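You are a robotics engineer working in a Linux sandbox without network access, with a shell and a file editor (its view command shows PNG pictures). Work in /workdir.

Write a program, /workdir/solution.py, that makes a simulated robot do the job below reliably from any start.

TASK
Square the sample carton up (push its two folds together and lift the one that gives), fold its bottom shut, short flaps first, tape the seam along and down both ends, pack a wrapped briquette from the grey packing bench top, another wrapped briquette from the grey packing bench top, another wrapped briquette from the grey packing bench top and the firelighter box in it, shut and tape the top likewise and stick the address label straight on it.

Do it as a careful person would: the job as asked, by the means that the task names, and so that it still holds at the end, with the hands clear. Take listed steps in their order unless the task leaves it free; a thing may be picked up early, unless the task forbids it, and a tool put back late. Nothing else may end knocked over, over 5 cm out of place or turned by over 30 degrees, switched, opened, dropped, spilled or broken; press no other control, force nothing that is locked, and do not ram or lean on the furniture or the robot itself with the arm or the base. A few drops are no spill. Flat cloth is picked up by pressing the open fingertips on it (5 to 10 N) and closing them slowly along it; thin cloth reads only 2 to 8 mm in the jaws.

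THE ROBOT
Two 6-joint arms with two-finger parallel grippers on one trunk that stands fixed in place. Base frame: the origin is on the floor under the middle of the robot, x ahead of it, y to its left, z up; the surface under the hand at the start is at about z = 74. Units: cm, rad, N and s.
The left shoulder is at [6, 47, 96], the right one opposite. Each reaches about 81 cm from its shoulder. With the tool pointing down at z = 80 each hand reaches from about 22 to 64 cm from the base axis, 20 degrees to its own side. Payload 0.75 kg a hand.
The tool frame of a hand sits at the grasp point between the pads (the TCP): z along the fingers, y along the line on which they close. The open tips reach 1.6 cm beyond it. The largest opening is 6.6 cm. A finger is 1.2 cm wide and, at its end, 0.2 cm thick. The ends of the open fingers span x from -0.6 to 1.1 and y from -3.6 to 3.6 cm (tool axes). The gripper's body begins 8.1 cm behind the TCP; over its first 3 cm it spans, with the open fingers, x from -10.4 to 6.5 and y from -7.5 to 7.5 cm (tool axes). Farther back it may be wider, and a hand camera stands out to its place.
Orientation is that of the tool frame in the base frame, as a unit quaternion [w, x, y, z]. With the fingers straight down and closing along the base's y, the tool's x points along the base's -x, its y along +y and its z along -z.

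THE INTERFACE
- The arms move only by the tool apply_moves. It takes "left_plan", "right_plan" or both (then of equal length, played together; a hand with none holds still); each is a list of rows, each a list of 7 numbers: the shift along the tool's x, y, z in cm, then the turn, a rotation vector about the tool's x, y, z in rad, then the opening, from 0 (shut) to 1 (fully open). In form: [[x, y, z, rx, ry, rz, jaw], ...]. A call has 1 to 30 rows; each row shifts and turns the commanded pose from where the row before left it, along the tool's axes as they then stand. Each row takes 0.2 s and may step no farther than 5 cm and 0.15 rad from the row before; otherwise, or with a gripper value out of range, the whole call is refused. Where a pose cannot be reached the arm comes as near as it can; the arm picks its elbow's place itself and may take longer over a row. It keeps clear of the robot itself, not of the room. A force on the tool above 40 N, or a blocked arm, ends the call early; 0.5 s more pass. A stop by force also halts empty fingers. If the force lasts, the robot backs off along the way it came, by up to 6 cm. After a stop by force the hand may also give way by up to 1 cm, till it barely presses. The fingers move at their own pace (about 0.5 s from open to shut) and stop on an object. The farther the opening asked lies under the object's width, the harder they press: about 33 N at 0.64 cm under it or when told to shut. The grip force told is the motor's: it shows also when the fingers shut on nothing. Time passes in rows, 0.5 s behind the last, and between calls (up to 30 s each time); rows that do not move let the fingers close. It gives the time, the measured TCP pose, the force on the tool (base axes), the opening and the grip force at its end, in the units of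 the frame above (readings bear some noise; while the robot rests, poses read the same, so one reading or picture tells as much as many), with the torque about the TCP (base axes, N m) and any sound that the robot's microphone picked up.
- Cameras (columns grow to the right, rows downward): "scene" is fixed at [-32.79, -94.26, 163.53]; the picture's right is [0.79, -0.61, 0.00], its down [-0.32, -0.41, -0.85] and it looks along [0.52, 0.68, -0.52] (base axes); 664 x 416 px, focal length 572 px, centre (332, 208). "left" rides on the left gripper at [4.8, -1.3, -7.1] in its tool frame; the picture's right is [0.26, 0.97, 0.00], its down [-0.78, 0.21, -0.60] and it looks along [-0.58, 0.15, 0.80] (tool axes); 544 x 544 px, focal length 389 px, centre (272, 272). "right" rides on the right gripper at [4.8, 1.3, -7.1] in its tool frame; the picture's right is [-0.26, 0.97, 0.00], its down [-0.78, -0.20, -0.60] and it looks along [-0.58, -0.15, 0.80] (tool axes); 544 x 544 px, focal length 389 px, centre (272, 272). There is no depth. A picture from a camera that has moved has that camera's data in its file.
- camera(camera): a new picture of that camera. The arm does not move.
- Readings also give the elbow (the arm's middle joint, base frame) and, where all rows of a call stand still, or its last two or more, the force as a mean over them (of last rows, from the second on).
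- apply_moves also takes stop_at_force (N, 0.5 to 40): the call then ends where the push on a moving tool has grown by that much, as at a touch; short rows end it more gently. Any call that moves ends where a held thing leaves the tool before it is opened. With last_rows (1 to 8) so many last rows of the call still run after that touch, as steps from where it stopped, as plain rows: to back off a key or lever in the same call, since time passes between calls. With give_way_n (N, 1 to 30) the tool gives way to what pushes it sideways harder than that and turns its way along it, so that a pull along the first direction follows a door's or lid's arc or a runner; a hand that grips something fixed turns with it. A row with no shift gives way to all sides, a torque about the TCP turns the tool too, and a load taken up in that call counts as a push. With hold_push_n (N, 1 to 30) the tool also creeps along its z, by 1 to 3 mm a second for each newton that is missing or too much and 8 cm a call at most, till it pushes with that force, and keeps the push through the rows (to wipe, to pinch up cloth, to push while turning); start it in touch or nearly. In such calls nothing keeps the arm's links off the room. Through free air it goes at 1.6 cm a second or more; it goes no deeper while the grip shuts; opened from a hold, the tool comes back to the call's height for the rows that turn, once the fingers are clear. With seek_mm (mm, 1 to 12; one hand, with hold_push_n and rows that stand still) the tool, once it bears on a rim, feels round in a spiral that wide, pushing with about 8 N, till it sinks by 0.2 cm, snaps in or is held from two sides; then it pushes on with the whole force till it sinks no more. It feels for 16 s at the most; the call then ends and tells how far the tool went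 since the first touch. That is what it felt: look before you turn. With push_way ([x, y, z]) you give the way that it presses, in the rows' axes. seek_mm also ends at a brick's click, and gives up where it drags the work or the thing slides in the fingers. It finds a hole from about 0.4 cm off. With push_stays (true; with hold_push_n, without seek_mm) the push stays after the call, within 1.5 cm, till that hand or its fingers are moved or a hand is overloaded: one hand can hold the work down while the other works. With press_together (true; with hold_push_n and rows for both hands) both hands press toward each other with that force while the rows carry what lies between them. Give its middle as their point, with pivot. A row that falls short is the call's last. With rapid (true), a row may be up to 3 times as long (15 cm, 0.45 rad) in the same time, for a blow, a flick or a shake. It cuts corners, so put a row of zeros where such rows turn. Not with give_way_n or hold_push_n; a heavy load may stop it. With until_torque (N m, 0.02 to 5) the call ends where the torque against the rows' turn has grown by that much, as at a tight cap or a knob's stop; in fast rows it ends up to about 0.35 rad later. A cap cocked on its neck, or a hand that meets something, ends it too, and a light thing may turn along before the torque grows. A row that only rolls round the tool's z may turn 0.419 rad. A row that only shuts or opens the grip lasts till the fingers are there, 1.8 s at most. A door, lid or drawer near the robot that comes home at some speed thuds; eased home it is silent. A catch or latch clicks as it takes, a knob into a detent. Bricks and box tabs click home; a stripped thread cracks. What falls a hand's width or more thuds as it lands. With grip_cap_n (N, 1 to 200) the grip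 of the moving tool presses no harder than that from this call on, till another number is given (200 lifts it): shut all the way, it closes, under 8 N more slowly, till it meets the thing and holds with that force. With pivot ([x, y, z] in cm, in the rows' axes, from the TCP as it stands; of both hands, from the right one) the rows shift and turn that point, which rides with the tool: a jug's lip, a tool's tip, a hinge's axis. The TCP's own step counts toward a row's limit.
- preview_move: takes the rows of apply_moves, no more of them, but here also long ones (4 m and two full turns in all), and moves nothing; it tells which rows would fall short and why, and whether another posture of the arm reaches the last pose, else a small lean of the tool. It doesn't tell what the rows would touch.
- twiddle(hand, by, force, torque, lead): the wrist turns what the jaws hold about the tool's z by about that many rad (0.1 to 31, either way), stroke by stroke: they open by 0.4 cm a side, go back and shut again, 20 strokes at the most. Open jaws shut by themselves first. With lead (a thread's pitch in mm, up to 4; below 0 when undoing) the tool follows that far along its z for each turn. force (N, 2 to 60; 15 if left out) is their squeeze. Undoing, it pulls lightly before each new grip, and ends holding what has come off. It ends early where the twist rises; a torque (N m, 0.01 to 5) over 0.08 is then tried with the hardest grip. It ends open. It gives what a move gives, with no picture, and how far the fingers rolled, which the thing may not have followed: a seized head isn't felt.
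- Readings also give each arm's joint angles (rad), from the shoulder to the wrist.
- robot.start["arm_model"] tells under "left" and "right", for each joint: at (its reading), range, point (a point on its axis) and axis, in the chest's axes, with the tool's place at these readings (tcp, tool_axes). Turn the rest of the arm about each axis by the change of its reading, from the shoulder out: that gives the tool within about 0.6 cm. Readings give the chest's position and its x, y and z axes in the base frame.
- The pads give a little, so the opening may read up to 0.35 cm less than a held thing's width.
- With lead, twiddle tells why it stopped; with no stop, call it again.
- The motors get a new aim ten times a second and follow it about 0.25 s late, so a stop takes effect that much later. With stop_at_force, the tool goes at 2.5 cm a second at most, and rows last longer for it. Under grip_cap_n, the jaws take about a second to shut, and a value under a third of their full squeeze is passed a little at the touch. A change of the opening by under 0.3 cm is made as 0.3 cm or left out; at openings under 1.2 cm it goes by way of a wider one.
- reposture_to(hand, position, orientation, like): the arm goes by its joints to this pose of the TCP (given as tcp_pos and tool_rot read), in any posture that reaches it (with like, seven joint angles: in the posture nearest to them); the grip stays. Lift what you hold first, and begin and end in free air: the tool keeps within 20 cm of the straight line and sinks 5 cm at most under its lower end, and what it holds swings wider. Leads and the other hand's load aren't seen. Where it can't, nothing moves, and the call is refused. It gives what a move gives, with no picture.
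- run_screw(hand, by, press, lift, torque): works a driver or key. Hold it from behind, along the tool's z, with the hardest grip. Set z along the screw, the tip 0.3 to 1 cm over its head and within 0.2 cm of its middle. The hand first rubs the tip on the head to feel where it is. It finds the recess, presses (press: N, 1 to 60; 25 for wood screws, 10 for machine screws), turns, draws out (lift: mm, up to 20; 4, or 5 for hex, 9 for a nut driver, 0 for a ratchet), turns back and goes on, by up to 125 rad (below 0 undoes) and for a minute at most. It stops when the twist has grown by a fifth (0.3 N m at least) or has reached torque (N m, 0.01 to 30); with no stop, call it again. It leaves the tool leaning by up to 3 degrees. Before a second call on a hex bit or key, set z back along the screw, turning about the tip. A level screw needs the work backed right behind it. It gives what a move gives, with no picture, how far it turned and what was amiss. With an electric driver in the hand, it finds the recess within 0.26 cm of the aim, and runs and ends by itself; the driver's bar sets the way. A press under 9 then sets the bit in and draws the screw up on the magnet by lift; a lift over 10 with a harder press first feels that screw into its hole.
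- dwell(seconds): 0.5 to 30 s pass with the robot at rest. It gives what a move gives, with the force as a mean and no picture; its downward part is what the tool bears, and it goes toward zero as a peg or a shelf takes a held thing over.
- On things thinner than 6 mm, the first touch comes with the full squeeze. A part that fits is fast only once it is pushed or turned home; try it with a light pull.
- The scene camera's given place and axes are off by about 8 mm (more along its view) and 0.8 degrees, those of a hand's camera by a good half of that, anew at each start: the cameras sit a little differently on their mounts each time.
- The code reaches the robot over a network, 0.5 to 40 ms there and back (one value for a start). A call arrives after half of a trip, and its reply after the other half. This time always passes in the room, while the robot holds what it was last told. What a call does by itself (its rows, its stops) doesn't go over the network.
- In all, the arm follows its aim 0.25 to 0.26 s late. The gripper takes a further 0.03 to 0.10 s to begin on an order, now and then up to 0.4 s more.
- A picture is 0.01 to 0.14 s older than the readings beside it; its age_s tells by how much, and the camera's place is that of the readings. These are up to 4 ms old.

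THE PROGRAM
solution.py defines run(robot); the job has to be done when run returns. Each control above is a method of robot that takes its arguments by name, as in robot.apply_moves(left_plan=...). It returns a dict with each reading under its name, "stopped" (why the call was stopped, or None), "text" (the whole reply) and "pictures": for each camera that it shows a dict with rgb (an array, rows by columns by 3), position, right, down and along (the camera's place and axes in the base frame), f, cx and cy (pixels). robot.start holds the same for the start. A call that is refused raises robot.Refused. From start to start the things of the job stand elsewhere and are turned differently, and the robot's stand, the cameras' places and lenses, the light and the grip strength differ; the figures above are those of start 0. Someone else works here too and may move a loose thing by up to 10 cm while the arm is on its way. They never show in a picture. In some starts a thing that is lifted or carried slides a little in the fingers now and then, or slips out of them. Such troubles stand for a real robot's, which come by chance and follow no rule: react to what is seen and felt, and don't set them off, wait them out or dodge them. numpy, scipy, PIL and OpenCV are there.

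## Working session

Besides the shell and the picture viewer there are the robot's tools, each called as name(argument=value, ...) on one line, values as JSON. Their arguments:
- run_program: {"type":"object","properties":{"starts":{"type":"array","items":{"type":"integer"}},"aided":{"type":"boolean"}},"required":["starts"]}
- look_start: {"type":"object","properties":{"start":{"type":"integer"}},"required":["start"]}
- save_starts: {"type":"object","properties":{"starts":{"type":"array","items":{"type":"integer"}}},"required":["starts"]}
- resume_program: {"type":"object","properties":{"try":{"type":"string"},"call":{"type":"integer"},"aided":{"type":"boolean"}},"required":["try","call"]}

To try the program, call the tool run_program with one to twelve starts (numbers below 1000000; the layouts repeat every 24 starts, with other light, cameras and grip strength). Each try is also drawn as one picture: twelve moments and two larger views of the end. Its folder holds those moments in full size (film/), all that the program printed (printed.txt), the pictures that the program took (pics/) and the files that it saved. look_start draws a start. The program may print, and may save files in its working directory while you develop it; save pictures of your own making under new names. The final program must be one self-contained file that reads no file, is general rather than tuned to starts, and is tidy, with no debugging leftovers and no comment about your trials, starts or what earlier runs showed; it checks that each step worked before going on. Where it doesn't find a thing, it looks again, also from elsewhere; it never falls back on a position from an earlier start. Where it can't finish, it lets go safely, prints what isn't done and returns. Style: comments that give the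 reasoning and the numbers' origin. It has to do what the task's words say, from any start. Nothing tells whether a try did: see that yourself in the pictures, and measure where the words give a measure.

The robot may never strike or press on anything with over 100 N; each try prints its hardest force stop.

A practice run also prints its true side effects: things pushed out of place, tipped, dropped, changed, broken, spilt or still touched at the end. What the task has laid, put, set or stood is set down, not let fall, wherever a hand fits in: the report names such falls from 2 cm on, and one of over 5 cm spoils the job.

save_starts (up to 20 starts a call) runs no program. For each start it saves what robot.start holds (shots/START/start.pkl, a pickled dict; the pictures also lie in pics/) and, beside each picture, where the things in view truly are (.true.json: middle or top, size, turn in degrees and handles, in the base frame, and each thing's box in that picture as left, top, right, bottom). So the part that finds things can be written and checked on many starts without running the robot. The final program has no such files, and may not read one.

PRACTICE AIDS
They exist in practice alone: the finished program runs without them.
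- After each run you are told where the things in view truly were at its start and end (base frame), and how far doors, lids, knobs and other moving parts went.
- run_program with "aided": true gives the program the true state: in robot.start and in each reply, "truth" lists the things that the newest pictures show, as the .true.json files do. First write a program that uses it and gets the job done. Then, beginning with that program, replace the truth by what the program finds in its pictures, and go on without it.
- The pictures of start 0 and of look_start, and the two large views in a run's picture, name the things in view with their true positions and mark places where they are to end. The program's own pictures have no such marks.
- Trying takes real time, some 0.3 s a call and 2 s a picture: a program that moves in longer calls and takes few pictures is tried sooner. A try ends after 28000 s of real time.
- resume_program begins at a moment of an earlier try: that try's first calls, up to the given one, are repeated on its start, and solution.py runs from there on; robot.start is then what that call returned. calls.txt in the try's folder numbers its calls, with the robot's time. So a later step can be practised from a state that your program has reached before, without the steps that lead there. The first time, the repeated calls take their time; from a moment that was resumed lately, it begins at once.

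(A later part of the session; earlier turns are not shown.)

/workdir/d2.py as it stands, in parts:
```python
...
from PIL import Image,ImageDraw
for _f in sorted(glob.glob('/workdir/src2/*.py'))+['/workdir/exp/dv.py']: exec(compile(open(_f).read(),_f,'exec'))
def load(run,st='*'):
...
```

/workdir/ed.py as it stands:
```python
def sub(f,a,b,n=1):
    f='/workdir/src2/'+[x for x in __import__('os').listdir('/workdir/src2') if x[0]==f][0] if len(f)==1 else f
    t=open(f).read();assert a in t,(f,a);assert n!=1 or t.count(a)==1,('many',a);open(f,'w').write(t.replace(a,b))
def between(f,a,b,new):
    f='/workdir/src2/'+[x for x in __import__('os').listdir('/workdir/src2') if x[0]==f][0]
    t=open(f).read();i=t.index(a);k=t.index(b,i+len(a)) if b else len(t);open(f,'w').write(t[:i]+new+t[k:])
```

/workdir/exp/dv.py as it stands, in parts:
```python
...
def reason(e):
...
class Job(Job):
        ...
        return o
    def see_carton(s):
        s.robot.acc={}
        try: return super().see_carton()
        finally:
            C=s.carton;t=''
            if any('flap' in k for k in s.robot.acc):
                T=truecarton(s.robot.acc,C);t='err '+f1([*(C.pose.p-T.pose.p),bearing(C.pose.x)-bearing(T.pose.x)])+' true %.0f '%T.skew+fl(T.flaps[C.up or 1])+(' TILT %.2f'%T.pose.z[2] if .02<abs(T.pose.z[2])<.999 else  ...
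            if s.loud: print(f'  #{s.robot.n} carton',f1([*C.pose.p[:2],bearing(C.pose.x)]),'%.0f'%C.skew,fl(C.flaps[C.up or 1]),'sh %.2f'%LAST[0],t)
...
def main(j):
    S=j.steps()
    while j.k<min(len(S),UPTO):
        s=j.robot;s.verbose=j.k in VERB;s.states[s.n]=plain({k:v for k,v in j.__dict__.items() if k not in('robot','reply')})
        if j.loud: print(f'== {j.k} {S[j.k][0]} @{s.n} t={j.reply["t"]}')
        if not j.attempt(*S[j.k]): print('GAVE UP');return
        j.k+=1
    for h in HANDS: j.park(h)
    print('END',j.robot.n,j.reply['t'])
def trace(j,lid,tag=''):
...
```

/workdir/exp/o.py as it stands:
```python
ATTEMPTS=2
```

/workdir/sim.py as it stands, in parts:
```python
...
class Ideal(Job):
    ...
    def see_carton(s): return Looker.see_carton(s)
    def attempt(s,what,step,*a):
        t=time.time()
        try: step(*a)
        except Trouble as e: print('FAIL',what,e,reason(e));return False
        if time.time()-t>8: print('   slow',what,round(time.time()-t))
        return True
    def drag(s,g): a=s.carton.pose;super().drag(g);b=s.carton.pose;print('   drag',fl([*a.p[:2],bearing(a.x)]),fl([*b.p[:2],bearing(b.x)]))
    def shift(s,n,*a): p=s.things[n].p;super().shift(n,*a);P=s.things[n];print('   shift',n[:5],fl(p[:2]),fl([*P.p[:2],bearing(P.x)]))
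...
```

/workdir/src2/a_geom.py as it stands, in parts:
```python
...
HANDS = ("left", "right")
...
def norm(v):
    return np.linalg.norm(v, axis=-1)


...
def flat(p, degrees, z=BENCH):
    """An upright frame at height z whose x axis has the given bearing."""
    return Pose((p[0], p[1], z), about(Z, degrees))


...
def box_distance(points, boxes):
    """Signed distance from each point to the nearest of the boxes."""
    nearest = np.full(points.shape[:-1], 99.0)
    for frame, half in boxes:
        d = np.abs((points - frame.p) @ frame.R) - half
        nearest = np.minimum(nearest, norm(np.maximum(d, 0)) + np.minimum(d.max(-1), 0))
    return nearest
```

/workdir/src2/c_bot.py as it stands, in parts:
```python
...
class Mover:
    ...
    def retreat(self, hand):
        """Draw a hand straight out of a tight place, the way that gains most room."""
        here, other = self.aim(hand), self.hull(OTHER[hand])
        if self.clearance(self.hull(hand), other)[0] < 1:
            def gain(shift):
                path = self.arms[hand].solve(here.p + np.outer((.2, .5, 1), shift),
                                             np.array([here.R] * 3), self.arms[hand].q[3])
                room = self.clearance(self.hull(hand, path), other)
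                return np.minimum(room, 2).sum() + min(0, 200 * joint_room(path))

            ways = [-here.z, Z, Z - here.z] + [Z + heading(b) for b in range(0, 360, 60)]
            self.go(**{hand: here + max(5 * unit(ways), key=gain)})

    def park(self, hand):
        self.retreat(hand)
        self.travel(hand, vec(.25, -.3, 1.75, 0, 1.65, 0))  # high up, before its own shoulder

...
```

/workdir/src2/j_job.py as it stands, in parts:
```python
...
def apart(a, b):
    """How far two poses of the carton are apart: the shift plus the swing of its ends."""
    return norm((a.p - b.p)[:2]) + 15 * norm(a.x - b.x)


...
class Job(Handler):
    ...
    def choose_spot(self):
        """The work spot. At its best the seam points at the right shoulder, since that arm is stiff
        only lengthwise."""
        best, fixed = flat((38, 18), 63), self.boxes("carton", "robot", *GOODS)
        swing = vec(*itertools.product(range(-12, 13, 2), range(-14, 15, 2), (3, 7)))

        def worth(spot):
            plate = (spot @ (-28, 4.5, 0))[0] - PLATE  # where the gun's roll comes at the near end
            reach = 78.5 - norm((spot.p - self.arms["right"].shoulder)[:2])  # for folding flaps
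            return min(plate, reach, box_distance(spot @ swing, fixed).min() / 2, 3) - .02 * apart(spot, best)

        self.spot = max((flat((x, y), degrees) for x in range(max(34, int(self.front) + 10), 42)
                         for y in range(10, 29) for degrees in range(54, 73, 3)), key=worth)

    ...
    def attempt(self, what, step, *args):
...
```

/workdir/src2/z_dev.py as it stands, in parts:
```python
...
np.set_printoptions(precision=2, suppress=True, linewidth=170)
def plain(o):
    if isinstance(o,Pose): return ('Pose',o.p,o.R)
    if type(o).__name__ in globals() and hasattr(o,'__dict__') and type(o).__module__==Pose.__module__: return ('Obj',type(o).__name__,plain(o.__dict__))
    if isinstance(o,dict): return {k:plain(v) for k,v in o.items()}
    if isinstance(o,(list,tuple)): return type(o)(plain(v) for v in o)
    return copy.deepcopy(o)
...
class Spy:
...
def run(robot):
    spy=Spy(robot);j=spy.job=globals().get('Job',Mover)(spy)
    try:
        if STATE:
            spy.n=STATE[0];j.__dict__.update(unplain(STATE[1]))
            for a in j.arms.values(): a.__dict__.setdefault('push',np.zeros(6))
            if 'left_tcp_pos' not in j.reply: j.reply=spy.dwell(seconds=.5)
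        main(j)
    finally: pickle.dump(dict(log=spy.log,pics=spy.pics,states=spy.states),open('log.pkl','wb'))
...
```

```bash
cd /workdir; python3 - <<'E'
from ed import *
sub('j','''            reach = 78.5 - norm((spot.p - self.arms["right"].shoulder)[:2])  # for folding flaps
            return min(plate, reach, box_distance(spot @ swing, fixed).min() / 2, 3) - .02 * apart(spot, best)
''','''            reach = [most - norm((spot.p - self.arms[hand].shoulder)[:2])  # for folding the flaps
                     for hand, most in zip(HANDS, (44.5, 78.5))]
            return min(plate, *reach, box_distance(spot @ swing, fixed).min() / 2, 3) - .02 * apart(spot, best)
''')
sub('j',"for degrees in range(54, 73, 3))","for degrees in range(63, 73, 3))")
sub('j',"flat((38, 18), 63)","flat((37, 19), 63)")
sub('c',"ways = [-here.z, Z, Z - here.z] +","ways = [-here.z, Z, Z - here.z, self.arms[hand].shoulder - here.p] +")
sub('z',"def plain(o):","""import builtins,os
def print(*a,**k):
    if os.path.exists('/workdir/d2.py') and os.getcwd().startswith('/workdir') and 'runs' not in os.getcwd() and not LIVE: return builtins.print(*a,**k)
    with open('out.txt','a') as f: builtins.print(*a,file=f)
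LIVE=[]
def plain(o):""")
sub('z',"    spy=Spy(robot);","    LIVE.append(1);spy=Spy(robot);")
sub('z',"        main(j)\n","        main(j)\n    except BaseException:\n        import traceback;print(traceback.format_exc());raise\n")
s=open('exp/dv.py').read()
s=s.replace("    def see_carton(s):\n","""    def attempt(s,what,step,*a):
        def wrapped(*a):
            try: return step(*a)
            except (Trouble,s.robot.Refused) as e: print('  !!',f'#{s.robot.n}',reason(e));raise
        return super().attempt(what,wrapped,*a)
    def see_carton(s):
""",1).replace("    for h in HANDS: j.park(h)\n","    j.attempt('finish',j.finish)\n")
open('exp/dv.py','w').write(s)
E
echo "ATTEMPTS=3" > exp/o.py; ./m; bash simall | grep -E "####|FAIL|END|spot"; df -h /workdir | tail -1; du -sh runs
```

```text
#### start 24
   spot [35.0 25.0 66.0]
FAIL lay the label on there is no room to take the label  < attempt label choose choose>
#### start 25
   spot [36.0 22.0 69.0]
END 535 135.8
#### start 26
   spot [37.0 20.0 66.0]
END 529 136.8
#### start 27
   spot [36.0 19.0 69.0]
END 528 125.5
#### start 28
   spot [34.0 19.0 72.0]
END 516 131.8
#### start 30
   spot [34.0 17.0 72.0]
END 530 141.3
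#### start 31
   spot [36.0 23.0 66.0]
END 537 114.9
#### start 33
   spot [34.0 26.0 72.0]
FAIL make room there is no place to square the carton  < attempt make_room squaring_route>
#### start 39
   spot [34.0 25.0 72.0]
FAIL make room there is no room to move the third briquette  < attempt make_room clear shift shift>
#### start 44
   spot [34.0 19.0 72.0]
END 531 140.3
/dev/vda        252G  3.9G   78G   5% /
2.4G	runs
```

run_program(starts=[53,56,58,59,60,61,64,65,67,69,70,71], aided=true)

```text
start 53: the program ran to its end; ended at 1060 s after 497 calls; force stops 0; side effects: none; picture: runs/077_start53/film.png
truly, at the start (base frame, cm): wrapped briquette middle [40.6, -33.5, 75.9], turned -116.0 degrees; sample carton inside top [26.8, 27.9, 81.8], turned -77.0 degrees; wrapped briquette middle [30.7, -17.7, 75.9], turned -5.0 degrees; wrapped briquette middle [26.8, -2.2, 75.9], turned 12.0 degrees; firelighter box middle [43.0, -22.2, 75.5], turned 2.0 degrees; address label middle [45.1, -7.6, 81.5], turned -107.0 degrees; sample carton back wall middle [34.4, 14.2, 75.1], turned to 178.0 degrees (shut 90.0, open 0.0); sample carton back top flap middle [43.1, 16.2, 75.1], turned to 0.0 degrees (shut 90.0, open 0.0); sample carton right wall middle [35.2, 10.8, 74.4], turned to 2.0 degrees (shut 90.0, open 0.0); sample carton right top flap middle [43.5, 12.6, 74.4], turned to -0.0 degrees (shut 90.0, open 0.0); label feeder middle [47.6, -8.3, 77.7], turned -107.0 degrees; sample carton back bottom flap middle [25.8, 12.3, 75.1], turned to 0.0 degrees (shut 90.0, open 0.0); sample carton front top flap middle [39.9, 30.8, 74.2], turned to 0.0 degrees (shut 90.0, open 0.0); sample carton left wall middle [30.4, 32.3, 74.8], turned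 to 2.0 degrees (shut 90.0, open 0.0); sample carton left top flap middle [38.7, 34.1, 74.8], turned to 0.0 degrees (shut 90.0, open 0.0); sample carton front bottom flap middle [22.5, 26.9, 74.2], turned to 0.0 degrees (shut 90.0, open 0.0)
truly, at the end (base frame, cm): sample carton middle [43.6, 21.4, 79.2], turned -109.0 degrees; wrapped briquette middle [40.1, 30.8, 76.6], turned -19.0 degrees; firelighter box middle [30.3, 2.1, 76.5], turned -30.0 degrees; address label middle [45.1, -7.6, 81.5], turned -107.0 degrees; sample carton right wall middle [32.6, 13.0, 79.2], turned to 87.4 degrees (shut 90.0, open 0.0); sample carton right top flap middle [32.6, 13.0, 87.7], turned to -0.0 degrees (shut 90.0, open 0.0); label feeder middle [47.6, -8.3, 77.7], turned -107.0 degrees; sample carton front top flap middle [46.0, 20.5, 87.1], turned to -43.1 degrees (shut 90.0, open 0.0); sample carton back wall middle [28.8, 25.7, 79.2], turned to 92.6 degrees (shut 90.0, open 0.0); sample carton back top flap middle [28.8, 25.8, 88.1], turned to -0.8 degrees (shut 90.0, open 0.0); sample carton left wall middle [39.8, 34.2, 79.2], turned to 87.4 degrees (shut 90.0, open 0.0); sample carton left top flap middle [39.8, 34.2, 87.7], turned to 0.0 degrees (shut 90.0, open 0.0); carton leaflet middle [68.0, 14.1, 87.3], turned -87.0 degrees; grate middle [39.0, -53.2, 74.8], turned 0.0 degrees; narrow clay tile middle [51.9, -55.5, 79.0], turned -90.0 degrees; narrow clay tile middle [55.3, -55.5, 79.0], turned -90.0 degrees
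truly, parts that move: sample carton back wall turns from 90 (shut) to 0 (open) degrees: 178 at the start, 45 to 178 on the way, 92.6 at the end; sample carton back top flap turns from 90 (shut) to 0 (open) degrees: 0 at the start, -2.2 to 2 on the way, -0.8 at the end; sample carton right wall turns from 90 (shut) to 0 (open) degrees: 2 at the start, 2 to 135 on the way, 87.4 at the end; sample carton right top flap turns from 90 (shut) to 0 (open) degrees: -0 at the start, -0 to -0 on the way, -0 at the end; sample carton back bottom flap turns from 90 (shut) to 0 (open) degrees: 0 at the start, 0 to 90.5 on the way, 90.2 at the end; sample carton front top flap turns from 90 (shut) to 0 (open) degrees: 0 at the start, -77.6 to 4.5 on the way, -43.1 at the end; sample carton left wall turns from 90 (shut) to 0 (open) degrees: 2 at the start, 2 to 135 on the way, 87.4 at the end; sample carton left top flap turns from 90 (shut) to 0 (open) degrees: 0 at the start, 0 to 0 on the way, 0 at the end

start 56: the program ran to its end; ended at 1114 s after 505 calls; force stops 0; side effects: none; picture: runs/077_start56/film.png
truly, at the start (base frame, cm): sample carton middle [42.7, 26.5, 74.2], turned -90.0 degrees; wrapped briquette middle [27.1, -3.6, 75.9], turned -11.0 degrees; sample carton inside top [38.2, 26.5, 81.8], turned -90.0 degrees; wrapped briquette middle [32.7, -31.5, 75.9], turned -8.0 degrees; wrapped briquette middle [30.0, -14.3, 75.9], turned 30.0 degrees; firelighter box middle [38.2, -23.3, 75.5], turned 3.0 degrees; address label middle [42.7, -9.0, 81.5], turned -108.0 degrees; label feeder middle [45.1, -9.8, 77.7], turned -108.0 degrees; sample carton back bottom flap middle [33.9, 11.5, 75.1], turned to 0.0 degrees (shut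 90.0, open 0.0); sample carton back wall middle [42.7, 11.5, 75.1], turned to 178.0 degrees (shut 90.0, open 0.0); sample carton right wall middle [42.8, 7.9, 74.4], turned to 2.0 degrees (shut 90.0, open 0.0); sample carton front bottom flap middle [33.8, 26.4, 74.2], turned to 0.0 degrees (shut 90.0, open 0.0); sample carton left bottom flap middle [34.2, 30.0, 74.8], turned to 0.0 degrees (shut 90.0, open 0.0); sample carton back top flap middle [51.6, 11.5, 75.1], turned to 0.0 degrees (shut 90.0, open 0.0); sample carton left wall middle [42.7, 30.0, 74.8], turned to 2.0 degrees (shut 90.0, open 0.0); sample carton right top flap middle [51.2, 8.0, 74.4], turned to -0.0 degrees (shut 90.0, open 0.0)
truly, at the end (base frame, cm): sample carton middle [43.8, 18.7, 79.2], turned -116.0 degrees; wrapped briquette middle [40.1, 29.1, 76.6], turned 162.0 degrees; firelighter box middle [29.5, 0.2, 76.5], turned -25.0 degrees; address label middle [42.7, -9.0, 81.5], turned -108.0 degrees; sample carton right wall middle [31.8, 11.8, 79.2], turned to 87.4 degrees (shut 90.0, open 0.0); sample carton right top flap middle [31.8, 11.8, 87.7], turned to -0.0 degrees (shut 90.0, open 0.0); label feeder middle [45.1, -9.8, 77.7], turned -108.0 degrees; sample carton front top flap middle [46.1, 17.5, 87.1], turned to -43.3 degrees (shut 90.0, open 0.0); sample carton back wall middle [29.8, 24.9, 79.2], turned to 92.6 degrees (shut 90.0, open 0.0); sample carton back top flap middle [29.7, 24.9, 88.1], turned to -0.3 degrees (shut 90.0, open 0.0); sample carton left wall middle [41.7, 31.8, 79.2], turned to 87.4 degrees (shut 90.0, open 0.0); sample carton left top flap middle [41.7, 31.8, 87.7], turned to 0.0 degrees (shut 90.0, open 0.0); grate middle [39.0, -53.2, 74.8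], turned 0.0 degrees; narrow clay tile middle [51.9, -55.5, 79.0], turned -90.0 degrees; narrow clay tile middle [55.3, -55.5, 79.0], turned -90.0 degrees; wide clay tile middle [58.7, -55.5, 79.0], turned -90.0 degrees
truly, parts that move: sample carton back bottom flap turns from 90 (shut) to 0 (open) degrees: 0 at the start, -0.2 to 90.5 on the way, 90.2 at the end; sample carton back wall turns from 90 (shut) to 0 (open) degrees: 178 at the start, 45 to 178 on the way, 92.6 at the end; sample carton right wall turns from 90 (shut) to 0 (open) degrees: 2 at the start, 2 to 135 on the way, 87.4 at the end; sample carton front bottom flap turns from 90 (shut) to 0 (open) degrees: 0 at the start, 0 to 90.6 on the way, 90.3 at the end; sample carton left bottom flap turns from 90 (shut) to 0 (open) degrees: 0 at the start, 0 to 172 on the way, 90 at the end; sample carton back top flap turns from 90 (shut) to 0 (open) degrees: 0 at the start, -2.1 to 1.9 on the way, -0.3 at the end; sample carton left wall turns from 90 (shut) to 0 (open) degrees: 2 at the start, 2 to 135 on the way, 87.4 at the end; sample carton right top flap turns from 90 (shut) to 0 (open) degrees: -0 at the start, -0 to -0 on the way, -0 at the end

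start 58: the program ran to its end; ended at 1656 s after 706 calls; force stops 0; side effects: none; picture: runs/077_start58/film.png
truly, at the start (base frame, cm): sample carton inside top [30.0, 21.5, 81.8], turned -90.0 degrees; wrapped briquette middle [36.7, -29.3, 75.9], turned 75.0 degrees; wrapped briquette middle [27.0, -11.5, 75.9], turned 0.0 degrees; firelighter box middle [49.4, -29.5, 75.5], turned -29.0 degrees; address label middle [44.5, -14.5, 81.5], turned -90.0 degrees; sample carton back wall middle [34.5, 6.5, 75.1], turned to 178.0 degrees (shut 90.0, open 0.0); label feeder middle [47.1, -14.5, 77.7], turned -90.0 degrees; sample carton right wall middle [34.5, 3.0, 74.4], turned to 2.0 degrees (shut 90.0, open 0.0); sample carton back bottom flap middle [25.6, 6.5, 75.1], turned to 0.0 degrees (shut 90.0, open 0.0); sample carton back top flap middle [43.4, 6.5, 75.1], turned to 0.0 degrees (shut 90.0, open 0.0); sample carton right bottom flap middle [26.0, 3.0, 74.4], turned to -0.0 degrees (shut 90.0, open 0.0); sample carton right top flap middle [43.0, 3.0, 74.4], turned to -0.0 degrees (shut 90.0, open 0.0); sample carton left wall middle [34.5, 25.0, 74.8], turned to 2.0 degrees (shut 90.0, open 0.0); sample carton front bottom flap middle [25.6, 21.5, 74.2], turned to 0.0 degrees (shut 90.0, open 0.0); sample carton front top flap middle [43.4, 21.5, 74.2], turned to 0.0 degrees (shut 90.0, open 0.0); sample carton left bottom flap middle [26.0, 25.0, 74.8], turned to 0.0 degrees (shut 90.0, open 0.0)
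truly, at the end (base frame, cm): sample carton middle [43.5, 16.4, 79.2], turned -106.0 degrees; address label middle [33.3, 19.1, 84.5], turned -15.0 degrees; sample carton left top flap middle [38.1, 25.6, 83.9], turned to 89.9 degrees (shut 90.0, open 0.0); sample carton back top flap middle [32.4, 19.6, 84.3], turned to 90.0 degrees (shut 90.0, open 0.0); sample carton left wall middle [39.1, 29.3, 79.2], turned to 90.3 degrees (shut 90.0, open 0.0); red tape gun middle [36.2, 46.9, 76.9], turned 10.0 degrees; sample carton front top flap middle [39.8, 17.4, 84.3], turned to 90.2 degrees (shut 90.0, open 0.0); sample carton back wall middle [28.7, 20.6, 79.2], turned to 89.7 degrees (shut 90.0, open 0.0); sample carton right top flap middle [34.2, 11.4, 83.9], turned to 89.9 degrees (shut 90.0, open 0.0); grate middle [39.0, -58.2, 74.8], turned 0.0 degrees; narrow clay tile middle [51.9, -60.5, 79.0], turned -90.0 degrees; narrow clay tile middle [55.3, -60.5, 79.0], turned -90.0 degrees; label feeder middle [47.1, -14.5, 77.7], turned -90.0 degrees; sample carton right wall middle [33.1, 7.7, 79.2], turned to 90.3 degrees (shut 90.0, open 0.0)
truly, parts that move: sample carton back wall turns from 90 (shut) to 0 (open) degrees: 178 at the start, 45 to 178 on the way, 89.7 at the end; sample carton right wall turns from 90 (shut) to 0 (open) degrees: 2 at the start, 2 to 135 on the way, 90.3 at the end; sample carton back bottom flap turns from 90 (shut) to 0 (open) degrees: 0 at the start, -0.7 to 90.5 on the way, 90 at the end; sample carton back top flap turns from 90 (shut) to 0 (open) degrees: 0 at the start, -1.8 to 90.3 on the way, 90 at the end; sample carton right bottom flap turns from 90 (shut) to 0 (open) degrees: -0 at the start, -0.1 to 172 on the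 way, 89.7 at the end; sample carton right top flap turns from 90 (shut) to 0 (open) degrees: -0 at the start, -0.1 to 140.1 on the way, 89.9 at the end; sample carton left wall turns from 90 (shut) to 0 (open) degrees: 2 at the start, 2 to 135 on the way, 90.3 at the end; sample carton front bottom flap turns from 90 (shut) to 0 (open) degrees: 0 at the start, -0.5 to 90.6 on the way, 90 at the end

start 59: the program ran to its end; ended at 1011 s after 471 calls; force stops 0; side effects: none; picture: runs/077_start59/film.png
truly, at the start (base frame, cm): wrapped briquette middle [27.0, -1.5, 75.9], turned 0.0 degrees; sample carton inside top [30.0, 31.5, 81.8], turned -90.0 degrees; wrapped briquette middle [27.0, -8.9, 75.9], turned 2.0 degrees; wrapped briquette middle [44.6, -26.2, 75.9], turned 3.0 degrees; firelighter box middle [51.6, -16.1, 75.5], turned -2.0 degrees; address label middle [44.5, -4.5, 81.5], turned -90.0 degrees; label feeder middle [47.1, -4.5, 77.7], turned -90.0 degrees; sample carton left wall middle [34.5, 35.0, 74.8], turned to 2.0 degrees (shut 90.0, open 0.0); sample carton right wall middle [34.5, 13.0, 74.4], turned to 2.0 degrees (shut 90.0, open 0.0); sample carton back wall middle [34.5, 16.5, 75.1], turned to 178.0 degrees (shut 90.0, open 0.0); sample carton left top flap middle [43.0, 35.0, 74.8], turned to 0.0 degrees (shut 90.0, open 0.0); sample carton front top flap middle [43.4, 31.5, 74.2], turned to 0.0 degrees (shut 90.0, open 0.0); sample carton back top flap middle [43.4, 16.5, 75.1], turned to 0.0 degrees (shut 90.0, open 0.0); sample carton right bottom flap middle [26.0, 13.0, 74.4], turned to -0.0 degrees (shut 90.0, open 0.0); sample carton left bottom flap middle [26.0, 35.0, 74.8], turned to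 0.0 degrees (shut 90.0, open 0.0); sample carton right top flap middle [43.0, 13.0, 74.4], turned to -0.0 degrees (shut 90.0, open 0.0)
truly, at the end (base frame, cm): sample carton middle [40.7, 21.3, 79.2], turned -109.0 degrees; wrapped briquette middle [36.0, 31.7, 76.6], turned -14.0 degrees; wrapped briquette middle [34.8, 27.9, 76.6], turned -16.0 degrees; firelighter box middle [29.9, 1.3, 76.5], turned -35.0 degrees; address label middle [44.5, -4.5, 81.5], turned -90.0 degrees; sample carton right wall middle [29.6, 13.0, 79.2], turned to 87.4 degrees (shut 90.0, open 0.0); sample carton right top flap middle [29.6, 13.0, 87.7], turned to -0.0 degrees (shut 90.0, open 0.0); label feeder middle [47.1, -4.5, 77.7], turned -90.0 degrees; sample carton front top flap middle [43.1, 20.4, 87.1], turned to -42.7 degrees (shut 90.0, open 0.0); sample carton back wall middle [25.9, 25.8, 79.2], turned to 92.6 degrees (shut 90.0, open 0.0); sample carton back top flap middle [25.9, 25.8, 88.1], turned to -0.1 degrees (shut 90.0, open 0.0); sample carton left bottom flap middle [35.9, 30.4, 74.6], turned to 89.9 degrees (shut 90.0, open 0.0); sample carton left wall middle [37.0, 34.1, 79.2], turned to 87.4 degrees (shut 90.0, open 0.0); sample carton left top flap middle [37.0, 34.1, 87.7], turned to -0.0 degrees (shut 90.0, open 0.0); grate middle [39.0, -48.2, 74.8], turned 0.0 degrees; narrow clay tile middle [51.9, -50.5, 79.0], turned -90.0 degrees
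truly, parts that move: sample carton left wall turns from 90 (shut) to 0 (open) degrees: 2 at the start, 2 to 135 on the way, 87.4 at the end; sample carton right wall turns from 90 (shut) to 0 (open) degrees: 2 at the start, 2 to 135 on the way, 87.4 at the end; sample carton back wall turns from 90 (shut) to 0 (open) degrees: 178 at the start, 45 to 178 on the way, 92.6 at the end; sample carton left top flap turns from 90 (shut) to 0 (open) degrees: 0 at the start, 0 to 0 on the way, -0 at the end; sample carton front top flap turns from 90 (shut) to 0 (open) degrees: 0 at the start, -76.9 to 2.9 on the way, -42.7 at the end; sample carton back top flap turns from 90 (shut) to 0 (open) degrees: 0 at the start, -2 to 3 on the way, -0.1 at the end; sample carton right bottom flap turns from 90 (shut) to 0 (open) degrees: -0 at the start, -0 to 172 on the way, 90.2 at the end; sample carton left bottom flap turns from 90 (shut) to 0 (open) degrees: 0 at the start, 0 to 172 on the way, 89.9 at the end

start 60: the program ran to its end; ended at 1450 s after 663 calls; force stops 0; side effects: none; picture: runs/077_start60/film.png
truly, at the start (base frame, cm): wrapped briquette middle [28.6, -13.0, 75.9], turned -9.0 degrees; sample carton inside top [38.0, 28.6, 81.8], turned -127.0 degrees; wrapped briquette middle [25.6, -3.2, 75.9], turned 18.0 degrees; wrapped briquette middle [29.3, -25.1, 75.9], turned -16.0 degrees; firelighter box middle [49.8, -21.2, 75.5], turned -63.0 degrees; address label middle [42.5, -7.9, 81.5], turned -74.0 degrees; sample carton left wall middle [43.7, 28.7, 74.8], turned to 2.0 degrees (shut 90.0, open 0.0); sample carton left bottom flap middle [36.9, 33.8, 74.8], turned to 0.0 degrees (shut 90.0, open 0.0); sample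 carton front bottom flap middle [34.5, 31.2, 74.2], turned to 0.0 degrees (shut 90.0, open 0.0); sample carton left top flap middle [50.5, 23.6, 74.8], turned to 0.0 degrees (shut 90.0, open 0.0); sample carton front top flap middle [48.7, 20.6, 74.2], turned to 0.0 degrees (shut 90.0, open 0.0); sample carton back wall middle [32.6, 13.9, 75.1], turned to 178.0 degrees (shut 90.0, open 0.0); label feeder middle [45.0, -7.2, 77.7], turned -74.0 degrees; sample carton back bottom flap middle [25.5, 19.2, 75.1], turned to 0.0 degrees (shut 90.0, open 0.0); sample carton back top flap middle [39.7, 8.6, 75.1], turned to 0.0 degrees (shut 90.0, open 0.0); sample carton right top flap middle [37.3, 6.0, 74.4], turned to -0.0 degrees (shut 90.0, open 0.0)
truly, at the end (base frame, cm): sample carton middle [36.9, 20.9, 79.2], turned -128.0 degrees; wrapped briquette middle [36.2, 32.1, 76.6], turned -30.0 degrees; wrapped briquette middle [33.3, 29.3, 76.6], turned -30.0 degrees; wrapped briquette middle [30.7, 26.0, 76.2], turned -34.0 degrees; firelighter box middle [26.5, 20.8, 76.2], turned 143.0 degrees; address label middle [42.5, -7.9, 81.5], turned -74.0 degrees; sample carton left top flap middle [35.3, 31.1, 84.4], turned to 83.4 degrees (shut 90.0, open 0.0); sample carton right top flap middle [26.0, 19.6, 84.3], turned to 83.6 degrees (shut 90.0, open 0.0); sample carton left wall middle [37.5, 34.2, 79.2], turned to 87.5 degrees (shut 90.0, open 0.0); sample carton back top flap middle [24.4, 29.9, 88.1], turned to -0.2 degrees (shut 90.0, open 0.0); sample carton right wall middle [23.7, 16.6, 79.2], turned to 87.5 degrees (shut 90.0, open 0.0); red tape gun middle [39.9, 51.6, 76.9], turned 22.0 degrees; sample carton front top flap middle [37.7, 20.3, 88.0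], turned to -14.8 degrees (shut 90.0, open 0.0); sample carton back wall middle [24.4, 29.9, 79.2], turned to 92.5 degrees (shut 90.0, open 0.0); sample carton right bottom flap middle [26.0, 19.7, 74.5], turned to 89.7 degrees (shut 90.0, open 0.0); sample carton front bottom flap middle [33.9, 23.2, 74.2], turned to 90.0 degrees (shut 90.0, open 0.0)
truly, parts that move: sample carton left wall turns from 90 (shut) to 0 (open) degrees: 2 at the start, 2 to 135 on the way, 87.5 at the end; sample carton left bottom flap turns from 90 (shut) to 0 (open) degrees: 0 at the start, 0 to 172 on the way, 89.7 at the end; sample carton front bottom flap turns from 90 (shut) to 0 (open) degrees: 0 at the start, -0.7 to 90.5 on the way, 90 at the end; sample carton left top flap turns from 90 (shut) to 0 (open) degrees: 0 at the start, 0 to 138.4 on the way, 83.4 at the end; sample carton front top flap turns from 90 (shut) to 0 (open) degrees: 0 at the start, -77.2 to 2.9 on the way, -14.8 at the end; sample carton back wall turns from 90 (shut) to 0 (open) degrees: 178 at the start, 45 to 178 on the way, 92.5 at the end; sample carton back bottom flap turns from 90 (shut) to 0 (open) degrees: 0 at the start, -0.6 to 90.5 on the way, 90 at the end; sample carton back top flap turns from 90 (shut) to 0 (open) degrees: 0 at the start, -2.1 to 2.7 on the way, -0.2 at the end

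start 61: the program ran to its end; ended at 1720 s after 718 calls; force stops 1, the hardest at 40 N; side effects: none; picture: runs/077_start61/film.png
truly, at the start (base frame, cm): wrapped briquette middle [27.0, -21.3, 75.9], turned 4.0 degrees; sample carton inside top [30.0, 26.5, 81.8], turned -90.0 degrees; wrapped briquette middle [27.0, -6.5, 75.9], turned 0.0 degrees; wrapped briquette middle [27.0, -13.9, 75.9], turned 2.0 degrees; firelighter box middle [40.5, -23.5, 75.5], turned -35.0 degrees; address label middle [44.5, -9.5, 81.5], turned -90.0 degrees; sample carton back wall middle [34.5, 11.5, 75.1], turned to 178.0 degrees (shut 90.0, open 0.0); sample carton back bottom flap middle [25.6, 11.5, 75.1], turned to 0.0 degrees (shut 90.0, open 0.0); sample carton right wall middle [34.5, 8.0, 74.4], turned to 2.0 degrees (shut 90.0, open 0.0); sample carton right bottom flap middle [26.0, 8.0, 74.4], turned to -0.0 degrees (shut 90.0, open 0.0); sample carton back top flap middle [43.4, 11.5, 75.1], turned to 0.0 degrees (shut 90.0, open 0.0); label feeder middle [47.1, -9.5, 77.7], turned -90.0 degrees; sample carton right top flap middle [43.0, 8.0, 74.4], turned to -0.0 degrees (shut 90.0, open 0.0); sample carton front bottom flap middle [25.6, 26.5, 74.2], turned to 0.0 degrees (shut 90.0, open 0.0); sample carton left wall middle [34.5, 30.0, 74.8], turned to 2.0 degrees (shut 90.0, open 0.0); sample carton left bottom flap middle [26.0, 30.0, 74.8], turned to 0.0 degrees (shut 90.0, open 0.0)
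truly, at the end (base frame, cm): sample carton middle [44.1, 16.6, 79.2], turned -115.0 degrees; address label middle [34.4, 20.7, 84.5], turned -25.0 degrees; sample carton left top flap middle [40.2, 26.4, 83.9], turned to 89.9 degrees (shut 90.0, open 0.0); sample carton back top flap middle [33.5, 21.2, 84.3], turned to 90.1 degrees (shut 90.0, open 0.0); sample carton left wall middle [41.8, 29.9, 79.2], turned to 89.0 degrees (shut 90.0, open 0.0); sample carton front top flap middle [40.6, 18.2, 84.3], turned to 90.2 degrees (shut 90.0, open 0.0); sample carton back wall middle [30.0, 22.9, 79.2], turned to 91.0 degrees (shut 90.0, open 0.0); red tape gun middle [36.3, 52.0, 76.9], turned 13.0 degrees; sample carton right top flap middle [33.9, 13.1, 83.9], turned to 89.9 degrees (shut 90.0, open 0.0); grate middle [39.0, -53.2, 74.8], turned 0.0 degrees; narrow clay tile middle [51.9, -55.5, 79.0], turned -90.0 degrees; narrow clay tile middle [55.3, -55.5, 79.0], turned -90.0 degrees; sample carton right wall middle [32.3, 9.6, 79.2], turned to 89.0 degrees (shut 90.0, open 0.0); wide clay tile middle [58.7, -55.5, 79.0], turned -90.0 degrees
truly, parts that move: sample carton back wall turns from 90 (shut) to 0 (open) degrees: 178 at the start, 45 to 178 on the way, 91 at the end; sample carton back bottom flap turns from 90 (shut) to 0 (open) degrees: 0 at the start, -1.5 to 90.5 on the way, 90 at the end; sample carton right wall turns from 90 (shut) to 0 (open) degrees: 2 at the start, 2 to 135 on the way, 89 at the end; sample carton right bottom flap turns from 90 (shut) to 0 (open) degrees: -0 at the start, -0 to 172 on the way, 89.7 at the end; sample carton back top flap turns from 90 (shut) to 0 (open) degrees: 0 at the start, -1.9 to 90.3 on the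 way, 90.1 at the end; sample carton right top flap turns from 90 (shut) to 0 (open) degrees: -0 at the start, -0.6 to 135.6 on the way, 89.9 at the end; sample carton front bottom flap turns from 90 (shut) to 0 (open) degrees: 0 at the start, -1.5 to 90.5 on the way, 90 at the end; sample carton left wall turns from 90 (shut) to 0 (open) degrees: 2 at the start, 2 to 135 on the way, 89 at the end

start 64: the program ran to its end; ended at 1135 s after 517 calls; force stops 0; side effects: none; picture: runs/077_start64/film.png
truly, at the start (base frame, cm): wrapped briquette middle [28.4, -19.0, 75.9], turned 4.0 degrees; sample carton inside top [34.0, 32.7, 81.8], turned -93.0 degrees; wrapped briquette middle [30.9, -7.6, 75.9], turned 29.0 degrees; wrapped briquette middle [27.3, 0.9, 75.9], turned 0.0 degrees; firelighter box middle [50.9, -24.2, 75.5], turned -6.0 degrees; address label middle [48.4, -1.9, 81.5], turned -75.0 degrees; sample carton left wall middle [38.7, 36.0, 74.8], turned to 2.0 degrees (shut 90.0, open 0.0); sample carton left top flap middle [47.2, 35.4, 74.8], turned to 0.0 degrees (shut 90.0, open 0.0); sample carton left bottom flap middle [30.2, 36.5, 74.8], turned to 0.0 degrees (shut 90.0, open 0.0); sample carton front top flap middle [47.3, 31.9, 74.2], turned to 0.0 degrees (shut 90.0, open 0.0); sample carton front bottom flap middle [29.6, 33.0, 74.2], turned to 0.0 degrees (shut 90.0, open 0.0); sample carton back wall middle [37.6, 17.5, 75.1], turned to 178.0 degrees (shut 90.0, open 0.0); sample carton back top flap middle [46.4, 17.0, 75.1], turned to 0.0 degrees (shut 90.0, open 0.0); sample carton back bottom flap middle [28.7, 18.0, 75.1], turned to 0.0 degrees (shut 90.0, open 0.0); sample carton right wall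 middle [37.4, 14.0, 74.4], turned to 2.0 degrees (shut 90.0, open 0.0); sample carton right top flap middle [45.9, 13.5, 74.4], turned to -0.0 degrees (shut 90.0, open 0.0)
truly, at the end (base frame, cm): sample carton middle [41.2, 21.7, 79.2], turned -109.0 degrees; wrapped briquette middle [35.0, 26.4, 76.3], turned 162.0 degrees; wrapped briquette middle [33.9, 22.7, 76.3], turned 162.0 degrees; firelighter box middle [31.7, 17.3, 76.2], turned -19.0 degrees; address label middle [48.4, -1.9, 81.5], turned -75.0 degrees; sample carton right top flap middle [31.1, 16.3, 86.3], turned to 51.6 degrees (shut 90.0, open 0.0); sample carton left top flap middle [36.6, 31.5, 85.8], turned to 59.7 degrees (shut 90.0, open 0.0); sample carton right wall middle [30.1, 13.5, 79.2], turned to 88.4 degrees (shut 90.0, open 0.0); sample carton left wall middle [37.6, 34.6, 79.2], turned to 88.4 degrees (shut 90.0, open 0.0); sample carton back top flap middle [26.6, 26.4, 88.1], turned to 0.2 degrees (shut 90.0, open 0.0); sample carton front top flap middle [43.6, 20.8, 87.1], turned to -43.0 degrees (shut 90.0, open 0.0); sample carton right bottom flap middle [31.3, 17.1, 74.6], turned to 89.8 degrees (shut 90.0, open 0.0); sample carton back wall middle [26.6, 26.4, 79.2], turned to 91.6 degrees (shut 90.0, open 0.0); sample carton left bottom flap middle [36.4, 31.0, 74.6], turned to 89.8 degrees (shut 90.0, open 0.0); label feeder middle [50.9, -1.2, 77.7], turned -75.0 degrees; red tape gun middle [41.6, 60.7, 76.9], turned 8.0 degrees
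truly, parts that move: sample carton left wall turns from 90 (shut) to 0 (open) degrees: 2 at the start, 2 to 135 on the way, 88.4 at the end; sample carton left top flap turns from 90 (shut) to 0 (open) degrees: 0 at the start, 0 to 59.7 on the way, 59.7 at the end; sample carton left bottom flap turns from 90 (shut) to 0 (open) degrees: 0 at the start, 0 to 172 on the way, 89.8 at the end; sample carton front top flap turns from 90 (shut) to 0 (open) degrees: 0 at the start, -77.5 to 1.7 on the way, -43 at the end; sample carton front bottom flap turns from 90 (shut) to 0 (open) degrees: 0 at the start, 0 to 90.6 on the way, 90.2 at the end; sample carton back wall turns from 90 (shut) to 0 (open) degrees: 178 at the start, 45 to 178 on the way, 91.6 at the end; sample carton back top flap turns from 90 (shut) to 0 (open) degrees: 0 at the start, -2.3 to 3.7 on the way, 0.2 at the end; sample carton back bottom flap turns from 90 (shut) to 0 (open) degrees: 0 at the start, -0.8 to 90.6 on the way, 90.1 at the end

start 65: the program ran to its end; ended at 208 s after 98 calls; force stops 0; side effects: none; picture: runs/077_start65/film.png
truly, at the start (base frame, cm): wrapped briquette middle [29.1, -17.4, 75.9], turned -23.0 degrees; sample carton inside top [32.4, 27.6, 81.8], turned -81.0 degrees; wrapped briquette middle [31.8, -3.8, 75.9], turned 6.0 degrees; wrapped briquette middle [43.1, -18.9, 75.9], turned 153.0 degrees; firelighter box middle [44.4, -31.7, 75.5], turned -60.0 degrees; address label middle [45.1, -5.7, 81.5], turned -94.0 degrees; label feeder middle [47.7, -5.9, 77.7], turned -94.0 degrees; sample carton right wall middle [39.6, 10.0, 74.4], turned to 2.0 degrees (shut 90.0, open 0.0); sample carton back bottom flap middle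 [30.3, 12.1, 75.1], turned to 0.0 degrees (shut 90.0, open 0.0); sample carton back wall middle [39.1, 13.5, 75.1], turned to 178.0 degrees (shut 90.0, open 0.0); sample carton right top flap middle [48.0, 11.3, 74.4], turned to -0.0 degrees (shut 90.0, open 0.0); sample carton front bottom flap middle [28.0, 26.9, 74.2], turned to 0.0 degrees (shut 90.0, open 0.0); sample carton left bottom flap middle [27.9, 30.5, 74.8], turned to 0.0 degrees (shut 90.0, open 0.0); sample carton left wall middle [36.3, 31.8, 74.8], turned to 2.0 degrees (shut 90.0, open 0.0); sample carton back top flap middle [47.9, 14.8, 75.1], turned to 0.0 degrees (shut 90.0, open 0.0); sample carton front top flap middle [45.6, 29.6, 74.2], turned to 0.0 degrees (shut 90.0, open 0.0)
truly, at the end (base frame, cm): sample carton middle [36.8, 28.3, 74.2], turned -81.0 degrees; wrapped briquette middle [29.1, -17.4, 75.9], turned -23.0 degrees; sample carton inside top [32.4, 27.6, 81.8], turned -81.0 degrees; wrapped briquette middle [31.8, -3.8, 75.9], turned 6.0 degrees; wrapped briquette middle [43.1, -18.9, 75.9], turned 153.0 degrees; firelighter box middle [44.4, -31.7, 75.5], turned -60.0 degrees; address label middle [45.1, -5.7, 81.5], turned -94.0 degrees; label feeder middle [47.7, -5.9, 77.7], turned -94.0 degrees; sample carton left bottom flap middle [27.9, 30.5, 74.8], turned to 0.0 degrees (shut 90.0, open 0.0); sample carton left wall middle [36.3, 31.8, 74.8], turned to 2.0 degrees (shut 90.0, open 0.0); sample carton right wall middle [39.6, 10.0, 74.4], turned to 2.0 degrees (shut 90.0, open 0.0); sample carton front bottom flap middle [28.0, 26.9, 74.2], turned to 0.0 degrees (shut 90.0, open 0.0); sample carton right top flap middle [48.0, 11.3, 74.4], turned to -0.0 degrees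 (shut 90.0, open 0.0); sample carton back wall middle [39.1, 13.5, 75.1], turned to 178.0 degrees (shut 90.0, open 0.0); sample carton right bottom flap middle [31.2, 8.7, 74.4], turned to -0.0 degrees (shut 90.0, open 0.0); red tape gun middle [39.6, 50.8, 76.9], turned 11.0 degrees
truly, parts that move: sample carton right wall turns from 90 (shut) to 0 (open) degrees: 2 at the start, 2 to 2 on the way, 2 at the end; sample carton back bottom flap turns from 90 (shut) to 0 (open) degrees: 0 at the start, 0 to 0 on the way, 0 at the end; sample carton back wall turns from 90 (shut) to 0 (open) degrees: 178 at the start, 178 to 178 on the way, 178 at the end; sample carton right top flap turns from 90 (shut) to 0 (open) degrees: -0 at the start, -0 to -0 on the way, -0 at the end; sample carton front bottom flap turns from 90 (shut) to 0 (open) degrees: 0 at the start, 0 to 0 on the way, 0 at the end; sample carton left bottom flap turns from 90 (shut) to 0 (open) degrees: 0 at the start, 0 to 0 on the way, 0 at the end; sample carton left wall turns from 90 (shut) to 0 (open) degrees: 2 at the start, 2 to 2 on the way, 2 at the end; sample carton back top flap turns from 90 (shut) to 0 (open) degrees: 0 at the start, 0 to 0 on the way, 0 at the end

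start 67: the program ran to its end; ended at 1264 s after 603 calls; force stops 0; side effects: none; picture: runs/077_start67/film.png
truly, at the start (base frame, cm): wrapped briquette middle [27.8, -6.9, 75.9], turned 3.0 degrees; sample carton inside top [33.1, 23.3, 81.8], turned -109.0 degrees; wrapped briquette middle [25.9, -18.3, 75.9], turned -12.0 degrees; wrapped briquette middle [38.5, -25.7, 75.9], turned 114.0 degrees; firelighter box middle [52.7, -22.6, 75.5], turned 28.0 degrees; address label middle [45.6, -9.7, 81.5], turned -72.0 degrees; sample carton back wall middle [32.3, 7.7, 75.1], turned to 178.0 degrees (shut 90.0, open 0.0); sample carton right wall middle [31.2, 4.3, 74.4], turned to 2.0 degrees (shut 90.0, open 0.0); sample carton back bottom flap middle [23.9, 10.6, 75.1], turned to 0.0 degrees (shut 90.0, open 0.0); sample carton back top flap middle [40.7, 4.7, 75.1], turned to 0.0 degrees (shut 90.0, open 0.0); sample carton right top flap middle [39.2, 1.6, 74.4], turned to -0.0 degrees (shut 90.0, open 0.0); label feeder middle [48.1, -9.0, 77.7], turned -72.0 degrees; sample carton left wall middle [38.4, 25.1, 74.8], turned to 2.0 degrees (shut 90.0, open 0.0); sample carton front bottom flap middle [28.9, 24.7, 74.2], turned to 0.0 degrees (shut 90.0, open 0.0); sample carton front top flap middle [45.7, 18.9, 74.2], turned to 0.0 degrees (shut 90.0, open 0.0); sample carton left bottom flap middle [30.4, 27.9, 74.8], turned to 0.0 degrees (shut 90.0, open 0.0)
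truly, at the end (base frame, cm): sample carton middle [43.2, 18.1, 79.2], turned -111.0 degrees; wrapped briquette middle [38.5, 28.5, 76.6], turned -13.0 degrees; wrapped briquette middle [36.4, 23.3, 76.3], turned -20.0 degrees; firelighter box middle [23.9, -2.8, 76.5], turned -29.0 degrees; address label middle [45.6, -9.7, 81.5], turned -72.0 degrees; sample carton right wall middle [32.0, 10.3, 79.2], turned to 89.1 degrees (shut 90.0, open 0.0); sample carton right top flap middle [32.1, 10.3, 87.7], turned to 0.6 degrees (shut 90.0, open 0.0); sample carton back wall middle [28.8, 23.4, 79.2], turned to 90.9 degrees (shut 90.0, open 0.0); label feeder middle [48.1, -9.0, 77.7], turned -72.0 degrees; sample carton back top flap middle [28.8, 23.4, 88.1], turned to -0.3 degrees (shut 90.0, open 0.0); sample carton front bottom flap middle [39.7, 19.5, 74.2], turned to 90.3 degrees (shut 90.0, open 0.0); sample carton front top flap middle [45.6, 17.2, 87.1], turned to -42.3 degrees (shut 90.0, open 0.0); sample carton left bottom flap middle [38.7, 27.6, 74.6], turned to 90.0 degrees (shut 90.0, open 0.0); sample carton left wall middle [40.0, 31.2, 79.2], turned to 89.1 degrees (shut 90.0, open 0.0); sample carton left top flap middle [40.0, 31.2, 87.7], turned to 0.0 degrees (shut 90.0, open 0.0); grate middle [39.0, -53.2, 74.8], turned 0.0 degrees
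truly, parts that move: sample carton back wall turns from 90 (shut) to 0 (open) degrees: 178 at the start, 45 to 178 on the way, 90.9 at the end; sample carton right wall turns from 90 (shut) to 0 (open) degrees: 2 at the start, 2 to 135 on the way, 89.1 at the end; sample carton back bottom flap turns from 90 (shut) to 0 (open) degrees: 0 at the start, -1.5 to 90.8 on the way, 90.3 at the end; sample carton back top flap turns from 90 (shut) to 0 (open) degrees: 0 at the start, -1.5 to 3.9 on the way, -0.3 at the end; sample carton right top flap turns from 90 (shut) to 0 (open) degrees: -0 at the start, -0 to 0.8 on the way, 0.6 at the end; sample carton left wall turns from 90 (shut) to 0 (open) degrees: 2 at the start, 2 to 135 on the way, 89.1 at the end; sample carton front bottom flap turns from 90 (shut) to 0 (open) degrees: 0 at the start, -1.5 to 90.7 on the way, 90.3 at the end; sample carton front top flap turns from 90 (shut) to 0 (open) degrees: 0 at the start, -76.4 to 1.5 on the way, -42.3 at the end

start 69: the program ran to its end; ended at 455 s after 216 calls; force stops 0; side effects: none; picture: runs/077_start69/film.png
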